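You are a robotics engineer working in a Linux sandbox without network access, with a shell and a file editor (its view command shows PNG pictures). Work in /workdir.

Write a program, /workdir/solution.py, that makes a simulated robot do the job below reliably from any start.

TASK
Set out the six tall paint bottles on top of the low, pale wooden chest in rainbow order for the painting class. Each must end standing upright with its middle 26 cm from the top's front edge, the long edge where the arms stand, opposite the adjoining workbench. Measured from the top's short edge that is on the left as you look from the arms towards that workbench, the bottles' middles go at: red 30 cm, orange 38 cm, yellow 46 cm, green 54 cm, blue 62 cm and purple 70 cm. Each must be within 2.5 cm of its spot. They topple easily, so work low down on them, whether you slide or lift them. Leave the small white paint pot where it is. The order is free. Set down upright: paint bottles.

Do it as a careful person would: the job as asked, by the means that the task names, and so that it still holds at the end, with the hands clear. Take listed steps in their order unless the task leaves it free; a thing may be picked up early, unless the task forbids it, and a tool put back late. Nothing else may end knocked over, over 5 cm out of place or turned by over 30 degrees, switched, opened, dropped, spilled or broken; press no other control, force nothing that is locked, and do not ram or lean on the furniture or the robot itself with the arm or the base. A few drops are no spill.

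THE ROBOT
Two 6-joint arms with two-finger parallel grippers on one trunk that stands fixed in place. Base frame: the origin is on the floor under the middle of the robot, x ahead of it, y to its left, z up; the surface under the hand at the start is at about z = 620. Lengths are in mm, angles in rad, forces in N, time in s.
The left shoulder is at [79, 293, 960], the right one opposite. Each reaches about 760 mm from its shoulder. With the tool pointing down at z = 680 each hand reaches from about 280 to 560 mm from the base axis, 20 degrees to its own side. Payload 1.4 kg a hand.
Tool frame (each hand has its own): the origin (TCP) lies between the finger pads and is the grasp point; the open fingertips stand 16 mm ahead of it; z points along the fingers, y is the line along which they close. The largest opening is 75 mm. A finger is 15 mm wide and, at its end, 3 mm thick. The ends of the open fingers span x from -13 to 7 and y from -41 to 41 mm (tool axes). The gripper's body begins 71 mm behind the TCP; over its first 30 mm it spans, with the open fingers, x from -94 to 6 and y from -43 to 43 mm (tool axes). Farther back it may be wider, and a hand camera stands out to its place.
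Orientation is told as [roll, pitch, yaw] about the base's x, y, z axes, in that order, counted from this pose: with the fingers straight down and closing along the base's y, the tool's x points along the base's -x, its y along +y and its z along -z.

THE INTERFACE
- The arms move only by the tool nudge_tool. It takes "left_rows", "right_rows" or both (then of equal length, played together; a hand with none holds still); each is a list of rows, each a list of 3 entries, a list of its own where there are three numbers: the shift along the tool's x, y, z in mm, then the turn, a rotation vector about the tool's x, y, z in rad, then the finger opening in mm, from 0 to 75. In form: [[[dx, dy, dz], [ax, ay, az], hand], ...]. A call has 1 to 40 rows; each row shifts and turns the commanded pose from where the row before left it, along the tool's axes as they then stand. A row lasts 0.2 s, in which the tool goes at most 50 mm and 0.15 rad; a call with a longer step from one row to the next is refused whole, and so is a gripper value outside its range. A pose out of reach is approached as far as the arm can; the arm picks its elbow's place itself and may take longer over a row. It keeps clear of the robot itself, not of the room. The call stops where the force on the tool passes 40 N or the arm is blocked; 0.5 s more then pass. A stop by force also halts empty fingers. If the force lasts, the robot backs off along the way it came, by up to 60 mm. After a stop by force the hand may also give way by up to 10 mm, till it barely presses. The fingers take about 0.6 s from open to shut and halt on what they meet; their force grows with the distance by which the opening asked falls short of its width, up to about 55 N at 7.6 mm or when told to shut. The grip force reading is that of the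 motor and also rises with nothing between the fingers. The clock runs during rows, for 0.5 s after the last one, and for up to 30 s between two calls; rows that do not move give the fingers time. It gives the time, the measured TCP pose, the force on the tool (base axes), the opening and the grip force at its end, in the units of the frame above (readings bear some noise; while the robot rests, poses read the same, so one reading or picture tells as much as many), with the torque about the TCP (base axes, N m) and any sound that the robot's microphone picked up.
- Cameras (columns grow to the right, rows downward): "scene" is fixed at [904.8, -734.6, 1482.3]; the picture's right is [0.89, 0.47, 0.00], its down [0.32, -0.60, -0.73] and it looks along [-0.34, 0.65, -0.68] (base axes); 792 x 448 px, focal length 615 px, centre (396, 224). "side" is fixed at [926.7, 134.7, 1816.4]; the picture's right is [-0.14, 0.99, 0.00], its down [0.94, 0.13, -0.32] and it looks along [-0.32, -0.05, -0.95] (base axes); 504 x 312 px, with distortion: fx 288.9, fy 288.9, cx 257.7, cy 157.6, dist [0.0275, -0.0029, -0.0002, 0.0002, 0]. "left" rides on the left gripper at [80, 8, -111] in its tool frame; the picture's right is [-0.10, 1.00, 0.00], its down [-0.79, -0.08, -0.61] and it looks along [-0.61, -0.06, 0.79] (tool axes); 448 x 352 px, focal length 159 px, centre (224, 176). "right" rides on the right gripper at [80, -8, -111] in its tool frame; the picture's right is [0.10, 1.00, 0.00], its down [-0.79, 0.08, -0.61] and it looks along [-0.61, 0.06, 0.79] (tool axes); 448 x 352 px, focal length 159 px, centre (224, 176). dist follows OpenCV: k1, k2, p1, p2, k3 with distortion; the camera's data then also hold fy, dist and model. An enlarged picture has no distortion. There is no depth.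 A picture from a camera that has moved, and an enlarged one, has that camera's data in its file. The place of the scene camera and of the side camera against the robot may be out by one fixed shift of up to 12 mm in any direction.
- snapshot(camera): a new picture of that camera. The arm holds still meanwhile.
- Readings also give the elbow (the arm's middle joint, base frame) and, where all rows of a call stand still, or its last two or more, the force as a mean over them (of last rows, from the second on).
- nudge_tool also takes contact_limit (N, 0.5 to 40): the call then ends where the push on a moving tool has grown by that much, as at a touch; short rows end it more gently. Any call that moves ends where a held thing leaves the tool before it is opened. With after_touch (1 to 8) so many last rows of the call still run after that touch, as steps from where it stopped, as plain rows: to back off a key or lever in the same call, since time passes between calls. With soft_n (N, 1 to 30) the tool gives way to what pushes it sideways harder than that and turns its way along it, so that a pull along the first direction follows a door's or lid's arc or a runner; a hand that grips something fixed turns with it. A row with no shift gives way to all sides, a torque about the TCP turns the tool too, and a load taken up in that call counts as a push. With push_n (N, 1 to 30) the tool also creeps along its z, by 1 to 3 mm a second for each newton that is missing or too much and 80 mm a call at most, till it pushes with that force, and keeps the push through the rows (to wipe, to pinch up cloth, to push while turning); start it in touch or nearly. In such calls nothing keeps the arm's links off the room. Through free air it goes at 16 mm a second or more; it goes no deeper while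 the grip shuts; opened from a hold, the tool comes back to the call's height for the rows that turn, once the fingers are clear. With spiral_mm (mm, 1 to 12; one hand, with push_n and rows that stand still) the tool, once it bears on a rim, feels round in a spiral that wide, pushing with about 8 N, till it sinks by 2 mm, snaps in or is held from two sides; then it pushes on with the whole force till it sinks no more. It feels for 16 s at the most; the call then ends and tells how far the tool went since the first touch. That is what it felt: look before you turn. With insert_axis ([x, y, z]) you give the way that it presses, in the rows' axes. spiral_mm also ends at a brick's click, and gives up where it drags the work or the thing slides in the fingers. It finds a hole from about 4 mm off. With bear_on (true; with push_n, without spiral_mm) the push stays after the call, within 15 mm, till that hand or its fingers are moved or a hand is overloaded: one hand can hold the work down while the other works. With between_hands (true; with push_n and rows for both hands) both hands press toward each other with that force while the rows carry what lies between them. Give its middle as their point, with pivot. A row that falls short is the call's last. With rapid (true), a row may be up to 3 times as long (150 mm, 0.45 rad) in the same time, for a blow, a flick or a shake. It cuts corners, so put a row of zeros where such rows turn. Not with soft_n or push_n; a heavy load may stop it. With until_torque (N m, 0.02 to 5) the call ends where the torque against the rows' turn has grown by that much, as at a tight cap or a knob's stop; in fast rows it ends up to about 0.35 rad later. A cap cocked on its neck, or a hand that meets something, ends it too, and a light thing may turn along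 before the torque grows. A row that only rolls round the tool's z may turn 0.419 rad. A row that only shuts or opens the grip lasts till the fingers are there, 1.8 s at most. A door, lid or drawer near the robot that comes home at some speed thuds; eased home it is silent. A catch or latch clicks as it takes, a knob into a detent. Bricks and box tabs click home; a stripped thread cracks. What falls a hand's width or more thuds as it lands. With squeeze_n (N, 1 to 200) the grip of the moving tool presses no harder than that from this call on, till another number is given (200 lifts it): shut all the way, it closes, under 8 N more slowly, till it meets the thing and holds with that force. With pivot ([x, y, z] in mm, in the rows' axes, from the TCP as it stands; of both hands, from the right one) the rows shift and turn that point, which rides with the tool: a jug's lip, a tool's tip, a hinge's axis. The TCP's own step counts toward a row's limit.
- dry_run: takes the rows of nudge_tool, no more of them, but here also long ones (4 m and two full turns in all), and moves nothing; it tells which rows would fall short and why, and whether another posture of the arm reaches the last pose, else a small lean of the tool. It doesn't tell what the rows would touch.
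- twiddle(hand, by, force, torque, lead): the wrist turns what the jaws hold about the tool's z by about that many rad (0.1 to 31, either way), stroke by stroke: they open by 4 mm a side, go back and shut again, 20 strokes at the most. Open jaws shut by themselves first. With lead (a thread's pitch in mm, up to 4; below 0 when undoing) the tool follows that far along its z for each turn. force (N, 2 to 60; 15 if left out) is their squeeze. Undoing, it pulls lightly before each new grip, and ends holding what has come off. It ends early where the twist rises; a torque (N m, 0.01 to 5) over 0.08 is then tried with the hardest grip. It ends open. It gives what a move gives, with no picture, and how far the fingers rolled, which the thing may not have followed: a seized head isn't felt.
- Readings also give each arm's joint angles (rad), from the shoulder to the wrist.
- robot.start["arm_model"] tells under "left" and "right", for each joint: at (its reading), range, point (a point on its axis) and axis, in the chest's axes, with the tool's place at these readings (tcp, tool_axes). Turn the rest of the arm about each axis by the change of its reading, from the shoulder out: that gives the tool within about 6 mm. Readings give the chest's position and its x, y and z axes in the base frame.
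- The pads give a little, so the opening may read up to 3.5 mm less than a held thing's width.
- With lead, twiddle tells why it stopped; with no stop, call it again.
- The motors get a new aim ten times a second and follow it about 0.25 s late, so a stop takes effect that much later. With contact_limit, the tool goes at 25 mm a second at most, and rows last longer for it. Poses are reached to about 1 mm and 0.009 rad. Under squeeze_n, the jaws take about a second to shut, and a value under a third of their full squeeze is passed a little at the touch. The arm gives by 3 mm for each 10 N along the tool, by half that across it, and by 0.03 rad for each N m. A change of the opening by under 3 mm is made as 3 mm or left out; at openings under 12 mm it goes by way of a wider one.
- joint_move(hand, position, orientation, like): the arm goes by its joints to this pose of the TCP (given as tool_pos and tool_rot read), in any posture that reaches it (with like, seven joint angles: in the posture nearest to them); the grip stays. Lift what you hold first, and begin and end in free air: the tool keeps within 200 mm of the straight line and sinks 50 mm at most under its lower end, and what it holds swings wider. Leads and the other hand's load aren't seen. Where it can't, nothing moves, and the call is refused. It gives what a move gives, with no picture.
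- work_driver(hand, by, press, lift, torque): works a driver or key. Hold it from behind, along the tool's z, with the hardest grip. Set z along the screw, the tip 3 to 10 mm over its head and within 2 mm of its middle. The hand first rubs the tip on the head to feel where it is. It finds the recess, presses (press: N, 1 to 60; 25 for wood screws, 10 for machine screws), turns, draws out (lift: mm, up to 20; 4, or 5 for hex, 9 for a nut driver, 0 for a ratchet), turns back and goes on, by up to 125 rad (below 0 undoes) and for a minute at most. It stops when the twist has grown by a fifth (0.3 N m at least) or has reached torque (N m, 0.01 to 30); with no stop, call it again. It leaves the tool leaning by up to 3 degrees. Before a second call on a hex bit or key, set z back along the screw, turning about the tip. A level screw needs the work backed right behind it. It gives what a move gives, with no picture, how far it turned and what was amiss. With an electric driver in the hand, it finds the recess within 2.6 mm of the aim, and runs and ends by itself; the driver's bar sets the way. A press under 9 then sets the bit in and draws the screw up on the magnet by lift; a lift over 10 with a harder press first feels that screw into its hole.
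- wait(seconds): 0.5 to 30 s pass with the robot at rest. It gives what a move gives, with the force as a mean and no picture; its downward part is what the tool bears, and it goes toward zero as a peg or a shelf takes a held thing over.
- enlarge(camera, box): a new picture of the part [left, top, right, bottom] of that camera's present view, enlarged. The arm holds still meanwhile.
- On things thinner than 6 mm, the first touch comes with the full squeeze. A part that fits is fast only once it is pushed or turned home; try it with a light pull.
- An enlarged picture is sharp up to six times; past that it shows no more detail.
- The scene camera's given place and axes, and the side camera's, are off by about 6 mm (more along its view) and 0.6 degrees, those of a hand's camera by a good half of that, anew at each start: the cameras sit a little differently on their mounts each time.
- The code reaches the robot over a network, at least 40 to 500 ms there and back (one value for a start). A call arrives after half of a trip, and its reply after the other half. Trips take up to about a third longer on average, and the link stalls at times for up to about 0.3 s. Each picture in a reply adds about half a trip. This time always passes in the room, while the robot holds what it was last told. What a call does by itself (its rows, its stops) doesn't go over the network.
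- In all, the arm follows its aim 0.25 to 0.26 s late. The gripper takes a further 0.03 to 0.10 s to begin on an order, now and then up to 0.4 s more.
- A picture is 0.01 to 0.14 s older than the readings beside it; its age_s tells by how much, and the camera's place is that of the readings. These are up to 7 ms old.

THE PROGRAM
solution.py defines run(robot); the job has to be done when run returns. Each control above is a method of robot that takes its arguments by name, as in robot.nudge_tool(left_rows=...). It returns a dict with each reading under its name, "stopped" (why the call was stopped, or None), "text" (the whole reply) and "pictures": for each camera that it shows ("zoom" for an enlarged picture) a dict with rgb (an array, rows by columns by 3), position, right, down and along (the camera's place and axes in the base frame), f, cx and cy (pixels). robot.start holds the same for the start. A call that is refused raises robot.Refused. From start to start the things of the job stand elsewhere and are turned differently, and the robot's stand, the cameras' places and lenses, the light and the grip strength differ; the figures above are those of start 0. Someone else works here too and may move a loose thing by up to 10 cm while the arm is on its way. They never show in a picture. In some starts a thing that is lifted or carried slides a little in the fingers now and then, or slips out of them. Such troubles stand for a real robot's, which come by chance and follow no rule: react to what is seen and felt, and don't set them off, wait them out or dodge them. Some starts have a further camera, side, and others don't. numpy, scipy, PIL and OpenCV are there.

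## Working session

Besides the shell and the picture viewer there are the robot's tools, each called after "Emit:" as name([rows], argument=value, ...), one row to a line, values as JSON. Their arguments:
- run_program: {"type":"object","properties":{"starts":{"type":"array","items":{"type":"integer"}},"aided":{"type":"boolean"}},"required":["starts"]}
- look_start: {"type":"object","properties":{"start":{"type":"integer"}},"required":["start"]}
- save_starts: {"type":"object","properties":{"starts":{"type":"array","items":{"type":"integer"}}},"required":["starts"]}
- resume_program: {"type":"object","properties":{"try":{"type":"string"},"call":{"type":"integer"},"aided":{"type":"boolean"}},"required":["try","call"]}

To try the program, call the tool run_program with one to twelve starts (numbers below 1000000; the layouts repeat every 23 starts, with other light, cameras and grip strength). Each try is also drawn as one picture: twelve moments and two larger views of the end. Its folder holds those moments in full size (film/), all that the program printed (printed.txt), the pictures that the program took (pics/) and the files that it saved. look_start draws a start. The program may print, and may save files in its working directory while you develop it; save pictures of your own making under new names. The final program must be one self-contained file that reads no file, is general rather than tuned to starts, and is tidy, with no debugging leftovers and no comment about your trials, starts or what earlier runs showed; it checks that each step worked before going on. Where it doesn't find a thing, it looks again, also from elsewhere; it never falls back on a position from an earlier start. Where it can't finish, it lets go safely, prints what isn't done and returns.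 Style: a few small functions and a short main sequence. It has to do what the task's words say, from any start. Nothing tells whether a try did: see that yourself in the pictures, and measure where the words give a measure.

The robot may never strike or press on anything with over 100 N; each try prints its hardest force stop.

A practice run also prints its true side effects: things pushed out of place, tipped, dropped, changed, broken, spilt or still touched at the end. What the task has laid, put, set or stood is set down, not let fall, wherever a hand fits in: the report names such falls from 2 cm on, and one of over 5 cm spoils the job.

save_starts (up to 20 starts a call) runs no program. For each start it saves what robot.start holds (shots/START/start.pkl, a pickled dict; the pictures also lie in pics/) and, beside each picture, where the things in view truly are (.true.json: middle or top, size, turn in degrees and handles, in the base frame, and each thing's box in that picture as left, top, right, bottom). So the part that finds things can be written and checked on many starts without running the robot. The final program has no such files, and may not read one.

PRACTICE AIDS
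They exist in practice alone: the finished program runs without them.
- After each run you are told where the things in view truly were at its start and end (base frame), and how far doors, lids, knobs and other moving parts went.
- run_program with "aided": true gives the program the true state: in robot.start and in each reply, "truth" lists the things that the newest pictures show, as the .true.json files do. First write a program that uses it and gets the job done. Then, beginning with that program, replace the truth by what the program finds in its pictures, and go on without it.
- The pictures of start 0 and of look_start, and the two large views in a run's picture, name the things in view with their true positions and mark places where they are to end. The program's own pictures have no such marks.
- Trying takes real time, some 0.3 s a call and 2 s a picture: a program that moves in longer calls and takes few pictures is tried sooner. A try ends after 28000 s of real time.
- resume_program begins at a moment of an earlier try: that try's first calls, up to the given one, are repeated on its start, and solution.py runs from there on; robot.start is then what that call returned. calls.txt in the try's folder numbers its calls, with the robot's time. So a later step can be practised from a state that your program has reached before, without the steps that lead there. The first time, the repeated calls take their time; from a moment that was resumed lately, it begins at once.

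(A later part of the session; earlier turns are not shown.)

```bash
cd /workdir && cat parts/c_plan.py parts/d_motion.py
```

```text
# ---------------------------------------------------------------- planning

# A grip: the fingers' pitch, the TCP's height, how far the bottle's axis is ahead of it, and a cost.
# The second kind reaches farther.
Grip = namedtuple("Grip", "hand pitch height ahead cost")
GRIPS = [Grip(hand, *kind) for kind in ((-1.08, 54, 4, 0), (-1.18, 65, 9, 1.5)) for hand in SIDES]
# How much room a move leaves: the gap to other things, the opening before the grip, and a cost.
Room = namedtuple("Room", "gap opening cost")
ROOMS = (Room(12, 75, 0), Room(8, 73, 0.15), Room(5, 68, 0.8), Room(2, 64, 4))
Move = namedtuple("Move", "name start end others grip room")
RELEASE_OPENING = 63
LOOK_HEIGHT, TRAVEL_HEIGHT = 180, 275

# The hand as boxes in tool axes; a finger's y counts from its pad.
FINGER = (((-16, 8), (0, 6), (6, 16)), ((-33, 8), (0, 11), (-10, 6)), ((-52, 8), (0, 16), (-28, -10)),
          ((-72, 8), (0, 20), (-40, -28)), ((-94, 8), (0, 24), (-66, -40)))
PALM = (((-94, 8), (0, 45), (-101, -60)), ((-80, -8), (0, 36), (-205, -90)), ((-10, 102), (0, 26), (-136, -96)))
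SPAN = 320
STEP = 10
CELLS = grid(np.arange(250, 820, STEP), np.arange(-560, 561, STEP)).astype(float)
YAWS = np.radians(np.arange(-135, 136, 7.5))


def grip_pose(grip, xy, yaw, height=None):
    """The tool's pose or poses for a bottle at xy, at the grip's height unless another is given."""
    (cos, sin), level = np.moveaxis(heading(yaw)[..., None], -2, 0), tool_axes([0, grip.pitch, 0])
    axes = np.stack([cos * level[0] - sin * level[1], sin * level[0] + cos * level[1], 0 * cos + level[2]], -2)
    return lift(xy - grip.ahead * heading(yaw), grip.height if height is None else height), axes


def within_reach(hand, position, axes):
    """Whether the arm takes these poses within its joints' limits, clear of the beam and the resting arm."""
    azimuth, shoulder, bend, pitch, swing, roll = np.moveaxis(joints_of(hand, position, axes), -1, 0)
    wrist_x = (position - axes @ WRIST_TO_TCP)[..., 0]
    link_x = WRIST_LINK * np.sin(shoulder + bend + FOREARM_SET + pitch) * np.cos(azimuth)
    return ((bend > 0.2) & (bend < 2.7) & (shoulder < 2) & (abs(pitch) < 1.43) & (abs(swing) < 1.35)
            & (abs(roll) < 1.95) & (np.minimum(wrist_x, wrist_x - link_x) > 205)
            & (position[..., 1] * SIDES[hand] > -300))


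@lru_cache(None)
def footprint(grip, opening):
    """The gap between the hand and another bottle, by that bottle's place ahead and left of the held one."""
    def points(boxes):
        return np.concatenate([grid(*[np.linspace(a, b, int(b - a) // 4 + 2) for a, b in box]).reshape(-1, 3)
                               for box in boxes])

    half = np.concatenate([points(FINGER) + (0, opening / 2, 0), points(PALM)])
    position, axes = grip_pose(grip, np.zeros(2), 0.0)
    hand = position + np.concatenate([half, half * (1, -1, 1)]) @ axes.T - (0, 0, TOP_Z)
    taken = cv2.circle(np.zeros((2 * SPAN, 2 * SPAN), np.uint8), (SPAN, SPAN), 2 * RADIUS, 1, -1)
    for x, y, z in hand[hand[:, 2] < HEIGHT + 12]:
        cv2.circle(taken, (round(y + SPAN), round(x + SPAN)), round(np.interp(z - 6, *zip(*BODY))), 1, -1)
    return ndimage.distance_transform_edt(taken == 0).clip(0, 100).astype(np.uint8)


def gap(grip, opening, xy, yaw, others):
    """The least gap between the hand, at a bottle at xy, and the other things."""
    cos, sin = np.cos(yaw), np.sin(yaw)
    gaps = []
    for x, y in (np.moveaxis(np.subtract(other, xy), -1, 0) for other in others):
        ahead, left = ((SPAN + 0.5 + way).astype(int).clip(0, 2 * SPAN - 1)
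                       for way in (cos * x + sin * y, cos * y - sin * x))
        gaps.append(footprint(grip, opening)[ahead, left])
    return np.min(gaps, axis=0)


def cells_round(xy):
    return tuple(slice(max(first, 0), first + 2) for first in ((xy - CELLS[0, 0]) // STEP).astype(int))


class Planner:
    """Finds an order of slides, and their ways, through the space of a bottle's place and the hand's yaw."""

    def __init__(self, known):
        self.known = known
        for method in ("reach", "yaws_at", "gaps", "regions"):
            setattr(self, method, lru_cache(400)(getattr(self, method)))

    def reach(self, grip):
        on_top = self.known.inside(CELLS).min(-1) > RADIUS
        return on_top[..., None] & within_reach(grip.hand, *grip_pose(grip, CELLS[:, :, None], YAWS))

    def yaws_at(self, grip, xy):
        """The yaws in which the hand can come down on a place."""
        return np.all([within_reach(grip.hand, *grip_pose(grip, np.array(xy), YAWS, height))
                       for height in (grip.height, 120, LOOK_HEIGHT, TRAVEL_HEIGHT)], axis=0)

    def gaps(self, grip, other):
        return gap(grip, 2 * RADIUS, CELLS[:, :, None], YAWS, [other]) * self.reach(grip)

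    def least_gaps(self, grip, others):
        return np.min([self.gaps(grip, other) for other in others], axis=0)

    def regions(self, grip, others, least):
        return ndimage.label(self.least_gaps(grip, others) >= least, np.ones((3, 3, 3)), np.uint16)[0]

    def end_gaps(self, move):
        """For the move's start and end, the gap that each yaw leaves round the open hand."""
        return [self.yaws_at(move.grip, xy) * gap(move.grip, opening, np.array(xy), YAWS, move.others)
                for xy, opening in ((move.start, move.room.opening), (move.end, RELEASE_OPENING))]

    def possible(self, move):
        start_yaws, end_yaws = (gaps >= move.room.gap for gaps in self.end_gaps(move))
        if not (start_yaws.any() and end_yaws.any()):
            return False
        regions = self.regions(move.grip, move.others, move.room.gap)
        shared = np.intersect1d(regions[cells_round(move.start)][..., start_yaws],
                                regions[cells_round(move.end)][..., end_yaws])
        return shared.any()

    def parking_spots(self, taken):
        """A few roomy places, well apart, where a bottle that is in the way can wait."""
        handy = np.any([(self.reach(grip).sum(-1) > 6)
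                        & (np.linalg.norm(CELLS - PIVOTS[grip.hand][:2], axis=-1) < 630) for grip in GRIPS], axis=0)
        cells = CELLS[handy & (self.known.inside(CELLS).min(-1) > 70)]
        spots = []
        for _ in range(12):
            room = np.linalg.norm(cells[:, None] - np.array(taken + spots), axis=2).min(1)
            spots.append(tuple(cells[room.argmax()]))
        return spots

    def plan(self, waiting, failures):
        """The cheapest moves that bring the waiting bottles to their spots, or as many of them as can be."""
        known = self.known
        places = {name: tuple(known[name]) for name in PAINTS}
        goals = {name: tuple(known.goal(name)) if name in waiting else places[name] for name in PAINTS}
        pot = [] if known.pot is None else [tuple(known.pot)]
        spots = self.parking_spots([*places.values(), *goals.values(), *pot])
        ticket = itertools.count()
        queue, seen, best = [(0, 0, 0, places, [])], set(), (len(waiting), 0, [])
        while queue and len(seen) < 600:
            _, _, cost, places, moves = heapq.heappop(queue)
            if tuple(places.values()) in seen or (moves and not self.possible(moves[-1])):
                continue
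            seen.add(tuple(places.values()))
            left = sum(places[name] != goals[name] for name in PAINTS)
            best = min(best, (left, cost, moves), key=lambda entry: entry[:2])
            if not left:
                break
            for name, start in places.items():
                others = tuple(xy for other, xy in places.items() if other != name) + tuple(pot)
                for end in {goals[name], *(spots if start not in spots else ())} - {start}:
                    after = {**places, name: end}
                    to_go = left + (start == goals[name]) - (end == goals[name])
                    for grip, room in itertools.product(GRIPS, ROOMS):
                        if self.yaws_at(grip, start).any() and self.yaws_at(grip, end).any():
                            total = cost + 1 + grip.cost + room.cost + 0.3 * (failures[name, grip] + (end != goals[name]))
                            heapq.heappush(queue, (total + 1.1 * to_go, next(ticket), total, after,
                                                   moves + [Move(name, start, end, others, grip, room)]))
        return best[2]

    def way(self, move):
        """Rows of x, y and yaw for a possible move that keep well clear of the other things."""
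        gaps = self.least_gaps(move.grip, move.others)
        free = gaps >= move.room.gap
        cells = np.argwhere(free)
        number = np.pad(np.where(free, np.cumsum(free).reshape(free.shape), 0), 1)
        toll = np.append(0, 1 + (25 / gaps[free]) ** 2 + ~ndimage.binary_erosion(self.reach(move.grip))[free])
        links = []
        for step in np.argwhere(np.ones((3, 3, 3)))[14:]:
            target = number[tuple((cells + step).T)]
            source = np.flatnonzero(target) + 1
            length = np.linalg.norm((step - 1) * (1, 1, 1.5))
            links.append((length * (toll[source] + toll[target[source - 1]]) / 2, source, target[source - 1]))
        ends = []
        for xy, end_gaps in zip((move.start, move.end), self.end_gaps(move)):
            ids = number[1:-1, 1:-1, 1:-1][cells_round(xy)]
            usable = (ids > 0) & (end_gaps >= move.room.gap)
            ends.append((ids[usable], np.broadcast_to(1 + 600 / np.clip(end_gaps, 1, 30), ids.shape)[usable]))
        (firsts, first_tolls), (lasts, last_tolls) = ends
        weights, sources, targets = map(np.concatenate, zip(*links, (first_tolls + 1e4, 0 * firsts, firsts)))
        graph = sparse.csr_matrix((weights, (sources, targets)), (len(toll), len(toll)))
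        costs, before = dijkstra(graph, directed=False, indices=0, return_predecessors=True)
        chain = [lasts[(costs[lasts] + last_tolls).argmin()]]
        while before[chain[0]]:
            chain.insert(0, before[chain[0]])
        i, j, k = cells[np.array(chain) - 1].T
        rough = np.c_[CELLS[i, j], YAWS[k]]
        return self.smooth(move, np.vstack([(*move.start, rough[0, 2]), rough[1:-1], (*move.end, rough[-1, 2])]))

    def smooth(self, move, rough):
        def quality(way):
            reached = within_reach(move.grip.hand, *grip_pose(move.grip, way[:, :2], way[:, 2]))
            return reached.mean() * min(gap(move.grip, 2 * RADIUS, way[:, :2], way[:, 2], move.others).min(), 25)

        padded = np.pad(rough, ((20, 20), (0, 0)), "reflect", reflect_type="odd")
        ways = [ndimage.gaussian_filter1d(padded, width, axis=0)[20:-20] for width in (4, 2.5, 1.5, 0.8)]
        return max(ways, key=quality)


# ---------------------------------------------------------------- moving

# Poses of the left hand as x, y, z, pitch and yaw; the right hand's are their mirror images.
LOOKOUT = (340, 440, 980, -0.84, -0.7)
TOUR = ((470, 120, 900, -0.61, 0.17), (430, 60, 890, -0.72, 0.9), (360, 200, 880, -0.96, -0.52),
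        (450, 300, 890, -0.52, -1.57), (480, 400, 950, -0.17, -1.05))
WIDER_TOUR = ((530, 390, 895, -0.8, -1.2), (560, 160, 895, -0.5, -1.3), (420, -70, 895, -0.4, -0.1),
              (300, -130, 895, -0.6, 0.3))
SQUEEZE = 22
GOOD_ENOUGH = 13


class Rig:
    """The robot, moved by true poses."""

    def __init__(self, robot):
        self.robot, self.reply, self.known = robot, robot.start, Estimate()
        self.fixed_cameras = [camera for camera in robot.start["pictures"] if camera not in SIDES]
        self.command = {hand: read_pose(robot.start, hand) for hand in SIDES}
        self.resting = set()
        self.seen = dict.fromkeys(PAINTS, 0)

    def call(self, hand, control, /, **arguments):
        """Run a control that moves a hand; it is trouble if it is refused or stops early."""
        try:
            self.reply = control(**arguments)
        except self.robot.Refused as refusal:
            raise Trouble(f"a move of the {hand} hand was refused: {refusal}") from None
        self.resting.discard(hand)
        if self.reply["stopped"]:
            self.command[hand] = read_pose(self.reply, hand)
            raise Trouble(f"the {hand} hand stopped: {self.reply['stopped']}")

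    def pose(self, hand):
        return self.known.true_pose(hand, joints_of(hand, *read_pose(self.reply, hand)))

    def width(self, hand):
        return self.reply[f"{hand}_grip_width"]

    def travel(self, hand, pose):
        """Swing a hand through free air, above the bottles."""
        position, axes = command = self.known.command_for(hand, pose)
        orientation = Rotation.from_matrix(axes @ FINGERS_DOWN).as_euler("xyz")
        self.call(hand, self.robot.joint_move, hand=hand, position=position.tolist(), orientation=orientation.tolist())
        self.command[hand] = command

    def visit(self, hand, stop):
        x, y, z, pitch, yaw = np.multiply(stop, (1, SIDES[hand], 1, 1, SIDES[hand]))
        self.travel(hand, (np.array([x, y, z]), tool_axes([0, pitch, yaw])))

    def rest(self, hands=SIDES):
        for hand in hands:
            if hand not in self.resting:
                self.visit(hand, LOOKOUT)
                self.resting.add(hand)

    def follow(self, hand, poses, opening, step=25, **options):
        """Move a hand through poses along straight lines, `step` mm a row at most."""
        rows, (position, axes) = [], self.command[hand]
        for pose in poses:
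            target, target_axes = self.known.command_for(hand, pose)
            turn = Rotation.from_matrix(axes.T @ target_axes).as_rotvec()
            count = int(1 + max(np.linalg.norm(target - position) / step, np.linalg.norm(turn) / 0.09))
            for i in range(count):
                shift = (target - position) / count @ axes @ turned(*turn * i / count)
                rows.append([shift.tolist(), (turn / count).tolist(), opening])
            position, axes = target, target_axes
        for first in range(0, len(rows), 40):
            self.call(hand, self.robot.nudge_tool, **{f"{hand}_rows": rows[first:first + 40]}, **options)
        self.command[hand] = position, axes

    def set_fingers(self, hand, opening):
        rows = [[[0, 0, 0], [0, 0, 0], opening]] * 2
        self.call(hand, self.robot.nudge_tool, **{f"{hand}_rows": rows}, squeeze_n=SQUEEZE)

    def rise(self, hand, opening):
        """Go straight up to the height of travel."""
        position, axes = self.pose(hand)
        heights = np.linspace(position[2] - TOP_Z, TRAVEL_HEIGHT, 8)[1:]
        self.follow(hand, [(lift(position[:2], height), axes) for height in heights], opening, step=35)

    def view(self, camera):
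        return View(camera, self.robot.snapshot(camera=camera)["pictures"][camera], self.robot.start, self.known)

    def look(self, hands=SIDES):
        self.seen = track(self.known, [self.view(camera) for camera in [*self.fixed_cameras, *hands]])

    def tour(self, stops):
        """Views from the stops of each hand in turn, and from all cameras with the arms at rest."""
        views = []
        for hand in SIDES:
            self.rest([OTHER[hand]])
            for stop in stops:
                try:
                    self.visit(hand, stop)
                    views.append(self.view(hand))
                except Trouble as trouble:
                    print(f"A view is left out: {trouble}.")
        self.rest()
        return views + [self.view(camera) for camera in [*self.fixed_cameras, *SIDES]]


# ---------------------------------------------------------------- the job

def survey(rig):
    """Picture the top from many poses and calibrate on it; if that fails, picture it again and from elsewhere."""
    try:
        rig.seen = calibrate(rig.known, rig.tour(TOUR))
    except Trouble as trouble:
        print(f"Looking again: {trouble}.")
        rig.known = Estimate()
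        rig.seen = calibrate(rig.known, rig.tour(TOUR + WIDER_TOUR))


def take_stock(rig):
    """Withdraw the arms and look; a bottle that is not seen well is sought from elsewhere too."""
    rig.rest()
    rig.look()
    if min(rig.seen.values()) < 2:
        rig.seen = track(rig.known, rig.tour(TOUR[::2]))


def updated(known, move, way):
    """The way, bent to begin where its bottle is now; it is trouble if things have moved too far for it."""
    shift = known[move.name] - way[0, :2]
    way = way + np.linspace(1, 0, len(way))[:, None] * (*shift, 0)
    others = [known[name] for name in PAINTS if name != move.name] + ([] if known.pot is None else [known.pot])
    gaps = (gap(move.grip, 2 * RADIUS, way[:, :2], way[:, 2], others).min(),
            gap(move.grip, move.room.opening, way[0, :2], way[0, 2], others),
            gap(move.grip, RELEASE_OPENING, way[-1, :2], way[-1, 2], others))
    if np.linalg.norm(shift) > 20 or min(gaps) < move.room.gap / 2:
        raise Trouble("things are not where they were")
    return way


def take(rig, move, way):
    """Sight the bottle from just above it, come down round it and grip it; gives the grip as it is."""
    known, grip, hand, opening = rig.known, move.grip, move.grip.hand, move.room.opening
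    rig.follow(hand, [grip_pose(grip, way[0, :2], way[0, 2], LOOK_HEIGHT)], opening)
    rig.look([OTHER[hand]])
    known.loosen(move.name, 8)
    if not absorb(known, [rig.view(hand)], (30, 10))[move.name]:
        raise Trouble(f"the {move.name} bottle does not stand under the hand")
    xy, yaw = np.split(updated(known, move, way)[0], [2])
    poses = [grip_pose(grip, xy, yaw[0], height) for height in np.linspace(LOOK_HEIGHT - 10, grip.height, 6)]
    rig.follow(hand, poses, opening, contact_limit=25)
    rig.set_fingers(hand, 0)
    check_hold(rig, move)
    tcp = rig.pose(hand)[0]
    return grip._replace(height=tcp[2] - TOP_Z, ahead=(xy - tcp[:2]) @ heading(yaw[0]))


def check_hold(rig, move):
    if abs(rig.width(move.grip.hand) - 2 * RADIUS + 2) > 4:
        raise Trouble(f"the {move.name} bottle is not in the grip")


def slide(rig, move, way, grip):
    """Slide the held bottle along its way, and make up for what the arm falls short at the end."""
    hand, (x, y, yaw) = grip.hand, way[-1]

    def held_place():
        tcp, axes = rig.pose(hand)
        return tcp[:2] + grip.ahead * axes[:2, 2] / np.linalg.norm(axes[:2, 2])

    try:
        rig.follow(hand, zip(*grip_pose(grip, way[:, :2], way[:, 2], grip.height + 2)), 0, step=15)
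        check_hold(rig, move)
        rig.follow(hand, [grip_pose(grip, 2 * np.array([x, y]) - held_place(), yaw, grip.height - 2)], 0, step=3)
    finally:
        rig.known.loosen(move.name, 10, held_place())


def carry_out(rig, move, way):
    """Do one move; whatever happens, the hand ends open and above the bottles."""
    hand = move.grip.hand
    rig.rest([OTHER[hand]])
    rig.travel(hand, grip_pose(move.grip, way[0, :2], way[0, 2], TRAVEL_HEIGHT))
    try:
        grip = take(rig, move, way)
        slide(rig, move, updated(rig.known, move, way), grip)
    finally:
        opening = max(RELEASE_OPENING, min(rig.width(hand), 75))
        rig.set_fingers(hand, opening)
        rig.rise(hand, opening)


def arrange(rig):
    """Move by move, looking and planning anew after each, until all bottles are seen on their spots."""
    failures = Counter()
    for _ in range(24):
        waiting = [name for name in PAINTS if rig.known.miss(name) > GOOD_ENOUGH
                   and sum(failures[name, grip] for grip in GRIPS) < 5]
        planner = Planner(rig.known)
        moves = planner.plan(waiting, failures)
        if not moves and rig.resting == set(SIDES):
            return
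        if not moves:
            take_stock(rig)
            continue
        try:
            carry_out(rig, moves[0], planner.way(moves[0]))
            rig.look()
        except Trouble as trouble:
            print(f"Trying anew: {trouble}.")
            failures[moves[0].name, moves[0].grip] += 1
            take_stock(rig)
    take_stock(rig)


def run(robot):
    rig = Rig(robot)
    try:
        survey(rig)
        arrange(rig)
    except Trouble as trouble:
        print(f"Stopped: {trouble}.")
    for name in PAINTS:
        if not rig.seen[name]:
            print(f"Not done: the {name} bottle is not seen standing upright.")
        elif rig.known.miss(name) > TOLERANCE:
            print(f"Not done: the {name} bottle is {rig.known.miss(name):.0f} mm from its spot.")
```

```bash
cd /workdir && cat parts/z_dev.py; cat runs/013_start13/log.txt; cat runs/013_start22/log.txt; ls runs/013_start13
```

```text
# ---- practice logging
import pickle
np.set_printoptions(precision=1, suppress=True, linewidth=200)
LOG = open("log.txt", "w")
REC, RIG, STATE = [], [], {"off": np.zeros(2), "T": None, "move": None}
def log(*a):
    print(*a, file=LOG, flush=True)
def _truth(r):
    return [t for t in r.get("truth") or [] if t["name"] in ("paint bottle", "paint pot")]
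class Spy:
    def __init__(s, robot):
        s.r, s.start, s.Refused, s.n, s.things = robot, robot.start, robot.Refused, 0, [t["centre"] for t in _truth(robot.start)]
        REC.append(("start", {}, robot.start))
    def __getattr__(s, name):
        def f(**kw):
            s.n += 1
            try:
                r = getattr(s.r, name)(**kw)
            except s.Refused as e:
                log("  REFUSED", name, e); REC.append(("refused", kw, {"pictures": {}})); raise
            REC.append((name, kw, r))
            T = _truth(r); k = RIG[0].known
            tcps = [RIG[0].known.true_pose(h, joints_of(h, *read_pose(r if "t" in r else RIG[0].reply, h)))[0] for h in SIDES]
            for t in T:
                d = min((np.linalg.norm(np.subtract(t["centre"], c)) for c in s.things), default=0)
                if d > 1.5:
                    s.things.append(t["centre"])
                    if min(np.linalg.norm(p - t["centre"]) for p in tcps) > 45 and (t["name"] == "paint bottle" or d < 105):
                        log("  !!MOVED", s.n, t["name"], t["centre"], "tilt", t["tilt"], round(d))
            if name != "snapshot" and STATE["move"]:
                h = kw.get("hand") or [k[:-5] for k in kw if k.endswith("_rows")][0]
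                p, R = k.true_pose(h, joints_of(h, *read_pose(r, h)))
                rel = [np.array(t["centre"][:2]) + STATE["off"] - p[:2] for t in T]
                fw = R[:2, 2] / np.hypot(*R[:2, 2])
                rel = [(f"rel {d @ fw:.0f},{d @ [-fw[1], fw[0]]:.0f} tilt {t['tilt']} foot {t['foot_top_z'][0] - 620:.0f}") for d, t in zip(rel, T) if np.hypot(*d) < 45]
                log(" ", s.n, r["t"], name[:5], h[0], len(kw.get(h + "_rows", [])), "tcp", p, "F", np.round(r[h + "_contact_force"]), "w", r[h + "_grip_width"], *rel, (r["stopped"] or "")[:90])
            return r
        return f
_init, _look, _carry, _run, _take, _survey = Rig.__init__, Rig.look, carry_out, run, take, survey
def __init(s, robot):
    _init(s, robot); RIG.append(s)
def report(s, before):
    now = np.array([s.known[n] for n in PAINTS])
    T = [t for rec in REC[-4:] for t in _truth(rec[2]) if t["name"] == "paint bottle"]
    E = np.array([min((p - t["centre"][:2] for t in T), key=np.linalg.norm) for p in now]) if T else now * 0
    STATE["off"] = np.median(E, axis=0)
    log("look", s.robot.n, "seen", "".join(str(min(v, 9)) for v in s.seen.values()), "jump", np.hypot(*(now - before).T).round(), "miss", np.array([s.known.miss(n) for n in PAINTS]).round(), "pot", s.known.pot, *(("off", STATE["off"], "err", np.hypot(*(E - STATE["off"]).T).round()) if T else ()))
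def __look(s, hands=SIDES):
    before = np.array([s.known[n] for n in PAINTS])
    _look(s, hands); report(s, before)
def survey(rig):
    _survey(rig); report(rig, np.array([rig.known[n] for n in PAINTS]))
def carry_out(rig, move, way):
    log("MOVE", move.name, move.grip.hand, "far" if move.grip.cost else "", move.room.gap, np.array(move.start), np.array(move.end), np.degrees(way[[0, -1], 2]), len(way), "mingap", gap(move.grip, 52, way[:, :2], way[:, 2], move.others).min())
    STATE["move"] = move
    try:
        _carry(rig, move, way)
    except Trouble as t:
        log("TROUBLE", t); raise
    finally:
        STATE["move"] = None
def take(rig, move, way):
    g = _take(rig, move, way)
    log("  grip", round(g.height, 1), round(g.ahead, 1), "shift", rig.known[move.name] - way[0, :2])
    return g
Rig.__init__, Rig.look = __init, __look
def run(robot):
    try:
        _run(Spy(robot))
    finally:
        k = RIG[0].known
        log("arms", *[np.r_[np.degrees(k["arm", h][:6]), k["arm", h][6:9]] for h in SIDES], "top", k["top"], RIG[0].fixed_cameras)
        pickle.dump(REC, open("rec.pkl", "wb"))
look 27 seen 999999 jump [0. 0. 0. 0. 0. 0.] miss [288. 183. 137. 191. 123. 193.] pot [778. -84.] off [-5.7 -1.5] err [1. 1. 0. 0. 0. 1.]
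MOVE red left  12 [304.9 -29.4] [495.8 186.2] [-82.5 -90. ] 40 mingap 19
  28 35.7 joint l 0 tcp [306.8 -25.9 899.8] F [ 2. -1.  1.] w 75.0 rel 3,-3 tilt 0 foot 0 
  29 37.4 nudge l 4 tcp [306.2 -27.4 803.9] F [0. 0. 4.] w 75.0 rel 2,-2 tilt 0 foot 0 
look 32 seen 222333 jump [1. 1. 1. 1. 0. 0.] miss [289. 184. 137. 191. 123. 193.] pot [772. -78.] off [-5.6 -1.9] err [1. 1. 1. 0. 0. 0.]
  34 45.4 nudge l 6 tcp [303.3 -22.8 675.5] F [-0. -0.  2.] w 75.0 rel 7,0 tilt 0 foot 0 
  35 48.0 nudge l 2 tcp [303.6 -23.3 675.9] F [-1. -0.  2.] w 49.1 rel 7,-0 tilt 0 foot 0 
  grip 55.9 4.4 shift [-1.   1.8]
  36 56.9 nudge l 40 tcp [493.8 191.7 679.8] F [-5. -0.  2.] w 49.3 rel 8,1 tilt 0 foot 0 
  37 58.2 nudge l 2 tcp [497.  191.5 679.2] F [-5. -1.  3.] w 49.3 rel 8,0 tilt 0 foot 0 
  38 60.0 nudge l 2 tcp [497.2 192.  679.6] F [ 1. -1. -0.] w 63.2 rel 9,0 tilt 0 foot 0 
  39 62.5 nudge l 8 tcp [495.  192.5 888.1] F [-1. -1. -3.] w 63.2 rel 9,3 tilt 0 foot 0 
look 43 seen 342344 jump [4. 1. 2. 0. 0. 1.] miss [  4. 183. 134. 192. 124. 192.] pot [778. -78.] off [-6.1 -2. ] err [0. 1. 3. 0. 1. 1.]
MOVE orange right  12 [671.7  56.7] [495.1 106.4] [ 37.5 105. ] 18 mingap 15
  44 66.5 joint l 0 tcp [342.3 440.  979.4] F [3. 3. 2.] w 63.2 
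  45 68.3 joint r 0 tcp [663.5  64.  901.2] F [-14.  -7.  -0.] w 75.0 rel 1,-11 tilt 0 foot 0 
  46 70.1 nudge r 4 tcp [669.7  53.8 810.2] F [-8. -5.  4.] w 75.0 rel 2,1 tilt 0 foot 0 
look 49 seen 322333 jump [1. 1. 2. 1. 1. 0.] miss [  3. 183. 136. 192. 125. 192.] pot [772. -90.] off [-5.8 -2.6] err [2. 2. 0. 0. 0. 1.]
  51 78.0 nudge r 6 tcp [677.9  51.2 681. ] F [-10.  -6.   5.] w 75.0 rel -3,7 tilt 0 foot 0 
  52 80.9 nudge r 2 tcp [677.2  53.5 679.6] F [-10.  -6.   4.] w 49.3 rel -4,14 tilt 0 foot 0 
  grip 59.6 0.8 shift [3.8 0.4]
  53 85.5 nudge r 19 tcp [499.  101.1 680.9] F [-13.  -7.   4.] w 49.3 rel 3,8 tilt 2 foot 0 
  54 87.1 nudge r 3 tcp [495.5 106.8 680.6] F [-1. -1.  1.] w 49.3 rel 3,8 tilt 2 foot 0 
  55 88.5 nudge r 2 tcp [495.  107.1 681.7] F [-6. -4.  3.] w 63.2 rel 0,8 tilt 0 foot 0 
  56 90.7 nudge r 7 tcp [494.4 103.1 884.7] F [-8. -3. -1.] w 63.2 rel 4,6 tilt 0 foot 0 
look 60 seen 323333 jump [3. 2. 4. 2. 2. 3.] miss [  4.   7. 135. 193. 125. 193.] pot [784. -84.] off [ 2.4 -0.8] err [1. 2. 1. 1. 0. 1.]
MOVE yellow right  12 [431.7 143.4] [502.8  28.6] [-7.5 67.5] 18 mingap 22
  61 94.9 joint r 0 tcp [426.1 144.4 890.9] F [ 3. 12. -0.] w 63.2 rel 4,-1 tilt 0 foot 0 
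  62 96.5 nudge r 4 tcp [426.8 147.6 807.3] F [1. 2. 2.] w 75.0 rel 4,-4 tilt 0 foot 0 
look 65 seen 222323 jump [2. 0. 2. 1. 0. 1.] miss [  4.   8. 134. 192. 125. 193.] pot [784. -84.] off [ 2.5 -0.7] err [3. 2. 3. 0. 0. 1.]
  67 104.6 nudge r 6 tcp [429.6 145.4 678.7] F [-4. -9.  5.] w 75.0 rel 1,-2 tilt 0 foot 0 
  68 107.0 nudge r 2 tcp [430.2 146.4 679.2] F [-2. -5.  3.] w 50.2 rel 0,-1 tilt 0 foot 0 
  grip 59.2 4.7 shift [3. 1.]
  69 113.1 nudge r 26 tcp [496.7  22.7 680.4] F [-5. -1.  4.] w 50.2 rel 0,0 tilt 1 foot 0 
  70 114.5 nudge r 3 tcp [503.7  25.8 679.9] F [-4. -2.  3.] w 50.2 rel 1,-1 tilt 0 foot 0 
  71 115.9 nudge r 2 tcp [504.6  26.1 680.2] F [-3. -2.  2.] w 63.2 rel -0,1 tilt 0 foot 0 
  72 118.1 nudge r 7 tcp [502.1  24.9 886.8] F [-0.  1. -3.] w 63.2 rel 2,-1 tilt 0 foot 0 
look 76 seen 332333 jump [2. 2. 8. 1. 1. 1.] miss [  4.   9.   4. 193. 125. 193.] pot [778. -84.] off [ 0.2 -1.6] err [2. 3. 2. 0. 0. 1.]
MOVE green right  12 [ 367.1 -190.9] [500.9 -52. ] [67.5 60. ] 15 mingap 22
  77 122.3 joint r 0 tcp [ 363.6 -195.2  892.2] F [ 5. -1. -0.] w 63.2 rel 6,-2 tilt 0 foot 0 
  78 123.9 nudge r 4 tcp [ 367.4 -195.   800.8] F [-1.  0.  3.] w 75.0 rel 4,2 tilt 0 foot 0 
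look 81 seen 332333 jump [0. 1. 1. 0. 0. 0.] miss [  4.   9.   5. 193. 125. 193.] pot [778. -84.] off [ 0.3 -1.9] err [1. 4. 2. 0. 0. 1.]
  83 132.1 nudge r 6 tcp [ 365.7 -196.4  675.9] F [ 0. -1.  2.] w 75.0 rel 6,1 tilt 0 foot 0 
  84 135.3 nudge r 2 tcp [ 366.9 -195.8  675.4] F [1. 1. 0.] w 50.0 rel 4,0 tilt 0 foot 0 
  grip 55.4 4.5 shift [ 0.4 -0.4]
  85 139.1 nudge r 15 tcp [495.6 -59.9 675.6] F [-3. -2.  3.] w 49.6 rel 3,-1 tilt 1 foot 0 
  86 140.5 nudge r 3 tcp [500.9 -54.7 675.3] F [-1. -1.  4.] w 49.6 rel 3,-1 tilt 0 foot 0 
  87 141.9 nudge r 2 tcp [501.6 -53.  675.5] F [-1. -0.  3.] w 62.7 rel 1,-1 tilt 0 foot 0 
  88 144.1 nudge r 7 tcp [499.9 -54.2 886. ] F [-1.  0. -4.] w 62.7 rel 3,-2 tilt 0 foot 0 
look 92 seen 333333 jump [1. 1. 2. 5. 0. 0.] miss [  4.  11.   3.   4. 124. 193.] pot [778. -84.] off [-0.5 -2.3] err [1. 3. 1. 2. 1. 2.]
MOVE blue right  12 [ 493.6 -257.1] [ 500.9 -132.9] [82.5 82.5] 12 mingap 26
  93 148.3 joint r 0 tcp [ 490.4 -262.   895.9] F [-7.  4. -1.] w 62.7 rel 5,-1 tilt 0 foot 0 
  94 149.9 nudge r 4 tcp [ 495.4 -264.   803.7] F [-1.  1.  3.] w 74.6 rel 6,4 tilt 0 foot 0 
look 97 seen 332333 jump [0. 2. 4. 0. 0. 0.] miss [  4.  10.   6.   4. 124. 193.] pot [778. -84.] off [-0.  -3.5] err [2. 2. 2. 1. 1. 3.]
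  99 158.1 nudge r 6 tcp [ 490.4 -261.1  674.9] F [-3.  0.  4.] w 74.6 rel 3,-2 tilt 0 foot 0 
  100 160.4 nudge r 2 tcp [ 493.  -261.6  674.4] F [ 0. -0.  1.] w 49.3 rel 3,1 tilt 0 foot 0 
  grip 54.4 4.7 shift [-0.5  0.3]
  101 163.6 nudge r 12 tcp [ 501.6 -138.5  674.8] F [ 3. -2. -2.] w 49.1 rel 3,2 tilt 0 foot 0 
  102 164.8 nudge r 2 tcp [ 501.5 -138.1  674.2] F [ 1. -1.  0.] w 49.1 rel 2,1 tilt 0 foot 0 
  103 166.2 nudge r 2 tcp [ 496.4 -136.9  671.6] F [-1.  0.  0.] w 63.2 rel 2,-4 tilt 0 foot 0 
  !!MOVED 104 paint bottle [498.0, -132.0, 691.0] tilt 0 2
  104 168.5 nudge r 7 tcp [ 493.  -138.   887.1] F [ 0.  1. -3.] w 63.2 rel 3,-5 tilt 0 foot 0 
look 108 seen 322223 jump [0. 2. 3. 2. 2. 0.] miss [  4.  10.   8.   6.   1. 193.] pot [778. -84.] off [ 0.9 -4.7] err [3. 3. 3. 2. 4. 4.]
MOVE purple right  12 [ 692.8 -194.2] [ 501.1 -213. ] [52.5 67.5] 19 mingap 28
  109 172.5 joint r 0 tcp [ 687.8 -196.5  899.9] F [-14.  -0.   1.] w 63.2 rel 2,-5 tilt 0 foot 0 
  110 174.1 nudge r 4 tcp [ 691.8 -196.3  809.9] F [ 0. -1.  2.] w 75.0 rel -0,-2 tilt 0 foot 0 
look 113 seen 322223 jump [0. 1. 1. 1. 0. 0.] miss [  4.  10.   9.   7.   2. 193.] pot [778. -84.] off [ 1.2 -5.2] err [4. 3. 4. 3. 5. 4.]
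  115 182.2 nudge r 6 tcp [ 687.3 -198.2  677.7] F [-6.  1.  4.] w 75.0 rel 4,-5 tilt 0 foot 0 
  116 184.6 nudge r 2 tcp [ 688.9 -198.4  678.1] F [-7. -0.  3.] w 49.8 rel 2,-3 tilt 0 foot 0 
  grip 58.1 3.8 shift [-1.9 -0.9]
  117 189.2 nudge r 19 tcp [ 501.1 -218.2  677.9] F [ 3. -2. -0.] w 49.8 rel -2,-2 tilt 0 foot 0 
  118 190.4 nudge r 2 tcp [ 500.8 -217.9  677.1] F [ 2. -1. -0.] w 49.8 rel -3,-3 tilt 0 foot 0 
  119 191.8 nudge r 2 tcp [ 499.7 -216.8  677.1] F [ 2. -1.  0.] w 62.7 rel -3,-4 tilt 0 foot 0 
  120 194.0 nudge r 7 tcp [ 496.5 -217.   887.4] F [ 1.  1. -3.] w 62.7 rel -2,-7 tilt 0 foot 0 
look 124 seen 322243 jump [1. 0. 1. 1. 1. 5.] miss [ 4. 10. 10.  8.  3.  7.] pot [778. -84.] off [ 0.4 -5.5] err [4. 2. 4. 3. 6. 2.]
look 129 seen 343344 jump [0. 2. 1. 3. 2. 1.] miss [ 4. 10.  9.  5.  3.  6.] pot [778. -84.] off [-0.7 -4.2] err [3. 2. 4. 2. 3. 2.]
arms [-0.1 -0.6  0.3  0.7  0.4  1.2  5.4 -0.1 -1.8] [ 0.  -0.5  0.1  5.2  2.   0.1 24.3 -2.8 -6.1] top [600.9 -12.7  -0. ] ['scene', 'side']
look 27 seen 997769 jump [0. 0. 0. 0. 0. 0.] miss [337. 265. 114. 293. 271. 157.] pot [ 838. -198.] off [-0.1 -0.2] err [0. 1. 1. 1. 1. 0.]
MOVE red left  12 [ 539.6 -147.2] [551.  189.4] [0.  7.5] 49 mingap 35
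  28 30.3 joint l 0 tcp [ 532.1 -150.9  900.6] F [-9. 12. -1.] w 75.1 rel 8,4 tilt 0 foot 0 
  29 31.7 nudge l 4 tcp [ 535.4 -148.2  811.7] F [0. 1. 2.] w 75.1 rel 4,1 tilt 0 foot 0 
look 32 seen 232223 jump [1. 1. 1. 1. 0. 0.] miss [338. 266. 115. 294. 271. 157.] pot [ 832. -210.] off [-0.  -0.6] err [2. 2. 3. 1. 1. 0.]
  34 38.6 nudge l 6 tcp [ 535.6 -147.9  679.2] F [-5.  7.  3.] w 75.1 rel 4,0 tilt 0 foot 0 
  35 40.8 nudge l 2 tcp [ 535.3 -147.   677.8] F [-2.  3.  2.] w 50.7 rel 5,-3 tilt 0 foot 0 
  grip 57.8 3.1 shift [-1.2  0.8]
  36 49.5 nudge l 40 tcp [452.1 126.3 678.4] F [-3. -1.  3.] w 50.7 rel 4,-5 tilt 1 foot 0 
  37 51.9 nudge l 9 tcp [544.1 187.5 678.8] F [-4.  0.  4.] w 50.7 rel 4,-6 tilt 1 foot 0 
  38 52.9 nudge l 2 tcp [549.9 187.4 678.3] F [-3.  0.  4.] w 50.7 rel 4,-6 tilt 0 foot 0 
  39 54.6 nudge l 2 tcp [549.7 186.8 678.7] F [-1.  1.  0.] w 62.6 rel 5,-5 tilt 0 foot 0 
  40 56.6 nudge l 7 tcp [549.9 186.4 890.6] F [ 3. -2. -4.] w 62.6 rel 5,-5 tilt 0 foot 0 
look 44 seen 242233 jump [2. 1. 1. 0. 0. 0.] miss [  5. 266. 114. 294. 272. 157.] pot [ 826. -210.] off [0.1 0.5] err [3. 2. 1. 2. 2. 1.]
MOVE orange right  12 [732.7 -84. ] [551.2 110.1] [30.  82.5] 21 mingap 24
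  45 59.9 joint l 0 tcp [339.2 439.5 974.4] F [ 1. -2. -4.] w 62.6 
  46 61.4 joint r 0 tcp [724.6 -74.8 899.2] F [-16.  -4.  -1.] w 75.1 rel 0,-13 tilt 0 foot 0 
  47 62.9 nudge r 4 tcp [730.4 -86.4 808.4] F [-0.  0.  3.] w 75.1 rel 1,0 tilt 0 foot 0 
look 50 seen 222212 jump [1. 0. 0. 1. 1. 1.] miss [  5. 266. 115. 294. 273. 156.] pot [ 832. -186.] off [-0.3  0. ] err [3. 3. 1. 2. 2. 1.]
  52 69.7 nudge r 6 tcp [726.7 -86.1 680.3] F [-6. -1.  3.] w 75.1 rel 3,-2 tilt 0 foot 0 
  53 72.1 nudge r 2 tcp [727.2 -84.5 680.5] F [-4. -2.  2.] w 49.0 rel 2,-4 tilt 0 foot 0 
  grip 60.5 3.0 shift [-2.7  0.6]
  54 77.0 nudge r 21 tcp [557.1 101.9 681.3] F [ 6.  2. -2.] w 49.0 rel -0,-3 tilt 0 foot 0 
  55 78.4 nudge r 4 tcp [551.2 109.9 680.7] F [ 5.  2. -0.] w 49.0 rel -0,-3 tilt 0 foot 0 
  56 80.8 nudge r 2 tcp [551.2 109.4 682.1] F [-10.  -6.   4.] w 63.2 rel 0,-4 tilt 0 foot 0 
  57 82.8 nudge r 7 tcp [548.5 109.7 884.1] F [ 6.  3. -3.] w 63.2 rel 0,-6 tilt 0 foot 0 
look 61 seen 222223 jump [2. 4. 1. 1. 2. 1.] miss [  6.   4. 114. 294. 275. 157.] pot [ 832. -186.] off [-0.1 -0.1] err [2. 2. 1. 3. 4. 2.]
MOVE yellow left  12 [456.6 -33.1] [551.9  29.9] [30.  37.5] 10 mingap 17
  62 86.1 joint r 0 tcp [ 340.1 -442.2  977.7] F [ 5. -3.  2.] w 63.2 
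  63 88.0 joint l 0 tcp [451.4 -36.8 898.3] F [-5. 13. -1.] w 62.6 rel 6,-0 tilt 0 foot 0 
  64 89.4 nudge l 4 tcp [451.9 -39.  807.4] F [-2.  0.  3.] w 74.8 rel 7,2 tilt 0 foot 0 
look 67 seen 222233 jump [1. 2. 2. 1. 3. 1.] miss [  5.   2. 112. 294. 272. 157.] pot [ 832. -210.] off [1.2 0.4] err [4. 3. 1. 2. 3. 1.]
  69 96.4 nudge l 6 tcp [449.4 -38.  677.4] F [-3.  5.  2.] w 74.8 rel 10,-1 tilt 0 foot 0 
  70 98.6 nudge l 2 tcp [451.1 -40.1 677.9] F [ 1. -2.  1.] w 49.0 rel 10,-1 tilt 0 foot 0 
  grip 57.9 6.2 shift [-1.6 -1.4]
  71 101.4 nudge l 10 tcp [542.7  23.3 678.4] F [-9. 11.  4.] w 49.0 rel 7,-3 tilt 1 foot 0 
  72 102.7 nudge l 3 tcp [547.1  25.2 678.3] F [-5.  3.  2.] w 49.0 rel 7,-2 tilt 1 foot 0 
  73 104.7 nudge l 2 tcp [546.5  24.1 678.4] F [-1.  0. -0.] w 63.2 rel 7,-2 tilt 0 foot 0 
  74 106.7 nudge l 7 tcp [544.3  24.6 883.1] F [ 4. -4. -2.] w 63.2 rel 8,-4 tilt 0 foot 0 
look 78 seen 322333 jump [1. 1. 3. 1. 1. 1.] miss [  7.   3.   2. 295. 273. 158.] pot [ 832. -210.] off [-0.2  0.9] err [1. 4. 4. 2. 3. 2.]
MOVE green right  12 [ 390.2 -296.5] [551.3 -49.9] [37.5 75. ] 25 mingap 28
  79 110.2 joint l 0 tcp [343.1 443.  978.3] F [3. 6. 2.] w 63.2 
  80 111.5 joint r 0 tcp [ 388.2 -299.   895.8] F [ 5. -3. -0.] w 63.2 rel 4,3 tilt 0 foot 0 
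  81 113.0 nudge r 4 tcp [ 387.5 -300.2  802.7] F [0. 1. 3.] w 75.1 rel 6,3 tilt 0 foot 0 
look 84 seen 222223 jump [2. 0. 1. 1. 1. 1.] miss [  7.   3.   1. 295. 274. 157.] pot [ 826. -186.] off [-0.9  0.2] err [2. 3. 3. 3. 4. 2.]
  86 120.0 nudge r 6 tcp [ 382.8 -301.5  674.3] F [ 0. -0.  2.] w 75.1 rel 9,1 tilt 0 foot 0 
  87 122.3 nudge r 2 tcp [ 383.2 -301.4  674.6] F [-0.  1.  3.] w 50.7 rel 9,0 tilt 0 foot 0 
  grip 54.6 4.5 shift [-3.5 -1.9]
  88 127.9 nudge r 25 tcp [547.8 -57.6 675.4] F [-6. -1.  2.] w 50.7 rel 7,-2 tilt 2 foot 0 
  89 128.9 nudge r 2 tcp [552.2 -54.3 674.9] F [-4. -2.  3.] w 50.7 rel 6,-1 tilt 1 foot 0 
  90 130.1 nudge r 2 tcp [554.6 -53.5 676.6] F [-4. -2.  2.] w 62.6 rel 3,2 tilt 0 foot 0 
  91 132.4 nudge r 8 tcp [552.6 -54.2 884.8] F [-1. -0. -4.] w 62.6 rel 5,-0 tilt 0 foot 0 
look 95 seen 223213 jump [1. 1. 1. 2. 0. 1.] miss [  7.   3.   2.   3. 274. 157.] pot [ 826. -186.] off [-1.4  0.9] err [2. 3. 3. 1. 4. 3.]
MOVE blue right  12 [ 454.5 -386. ] [ 551.5 -130. ] [60.  67.5] 25 mingap 29
  96 135.4 joint r 0 tcp [ 452.3 -390.1  890.4] F [ 6. -6. -2.] w 62.6 rel 8,3 tilt 0 foot 0 
  97 136.8 nudge r 4 tcp [ 451.6 -390.7  804.5] F [-1. -1.  1.] w 74.5 rel 8,3 tilt 0 foot 0 
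look 100 seen 222223 jump [1. 0. 3. 0. 1. 0.] miss [  7.   3.   4.   3. 274. 157.] pot [ 826. -186.] off [-1.2  0.3] err [3. 3. 2. 1. 4. 3.]
  102 143.8 nudge r 6 tcp [ 453.1 -390.9  675.9] F [-3.  2.  2.] w 74.5 rel 7,4 tilt 0 foot 0 
  103 146.3 nudge r 2 tcp [ 453.4 -391.4  675.2] F [-3.  2.  2.] w 50.7 rel 7,3 tilt 0 foot 0 
  grip 55.2 5.5 shift [ 1.  -0.2]
  104 151.9 nudge r 25 tcp [ 544.4 -136.3  675.7] F [-3. -2.  2.] w 50.7 rel 6,1 tilt 1 foot 0 
  105 153.2 nudge r 3 tcp [ 552.1 -133.6  675.3] F [-4. -1.  2.] w 50.7 rel 6,1 tilt 1 foot 0 
  106 154.8 nudge r 2 tcp [ 552.3 -134.   675.5] F [ 1. -1. -1.] w 62.6 rel 6,2 tilt 0 foot 0 
  107 156.8 nudge r 7 tcp [ 548.9 -134.6  886.6] F [-6.  0. -1.] w 62.6 rel 8,-1 tilt 0 foot 0 
look 111 seen 223323 jump [0. 0. 2. 1. 4. 0.] miss [  7.   3.   6.   2.   6. 157.] pot [ 832. -186.] off [-1.   1.3] err [2. 2. 4. 1. 4. 4.]
MOVE purple right  12 [ 706.8 -241.5] [ 553.  -209.8] [45. 60.] 15 mingap 31
  112 159.7 joint r 0 tcp [ 702.9 -243.3  901. ] F [-13.   2.  -0.] w 62.6 rel 2,2 tilt 0 foot 0 
  113 161.2 nudge r 4 tcp [ 704.8 -242.8  809.4] F [-6. -0.  2.] w 74.8 rel 0,3 tilt 0 foot 0 
look 116 seen 222223 jump [0. 0. 2. 3. 0. 1.] miss [  7.   3.   7.   2.   6. 157.] pot [ 832. -186.] off [-0.8  0.1] err [2. 4. 3. 1. 5. 4.]
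  118 168.2 nudge r 6 tcp [ 701.4 -244.9  676.7] F [-7.  0.  4.] w 74.8 rel 3,1 tilt 0 foot 0 
  119 170.8 nudge r 2 tcp [ 703.5 -245.2  677.7] F [-4.  1.  2.] w 49.0 rel 1,2 tilt 0 foot 0 
  grip 57.7 2.4 shift [-2.3 -1.3]
  120 174.5 nudge r 15 tcp [ 555.9 -212.1  677.3] F [ 5. -1. -3.] w 49.0 rel 1,1 tilt 1 foot 0 
  121 175.5 nudge r 2 tcp [ 554.8 -212.   677.1] F [ 4. -1. -0.] w 49.0 rel 1,1 tilt 1 foot 0 
  122 176.5 nudge r 2 tcp [ 549.4 -211.7  674.1] F [ 1. -1. -2.] w 63.2 rel 4,-5 tilt 0 foot 0 
  123 178.5 nudge r 7 tcp [ 546.1 -211.   887.2] F [ 2. -0. -2.] w 62.9 rel 5,-9 tilt 0 foot 0 
look 127 seen 223332 jump [0. 0. 1. 2. 3. 1.] miss [7. 3. 7. 1. 3. 4.] pot [ 832. -186.] off [-1.4  0.3] err [1. 4. 3. 1. 2. 1.]
look 132 seen 333334 jump [0. 1. 0. 0. 2. 1.] miss [7. 4. 7. 1. 2. 5.] pot [ 832. -192.] off [-1.5 -0.1] err [1. 5. 3. 1. 1. 2.]
arms [ 0.1 -0.6 -0.3 -1.3  0.5  0.3 -4.4  0.6 -2.2] [ 0.2 -0.1  0.2  0.8 -1.  -0.3  7.8  0.8 -3.8] top [652.9  -9.8   0. ] ['scene', 'side']
calls.txt
film
film.png
log.txt
pics
printed.txt
rec.pkl
solution.py
```

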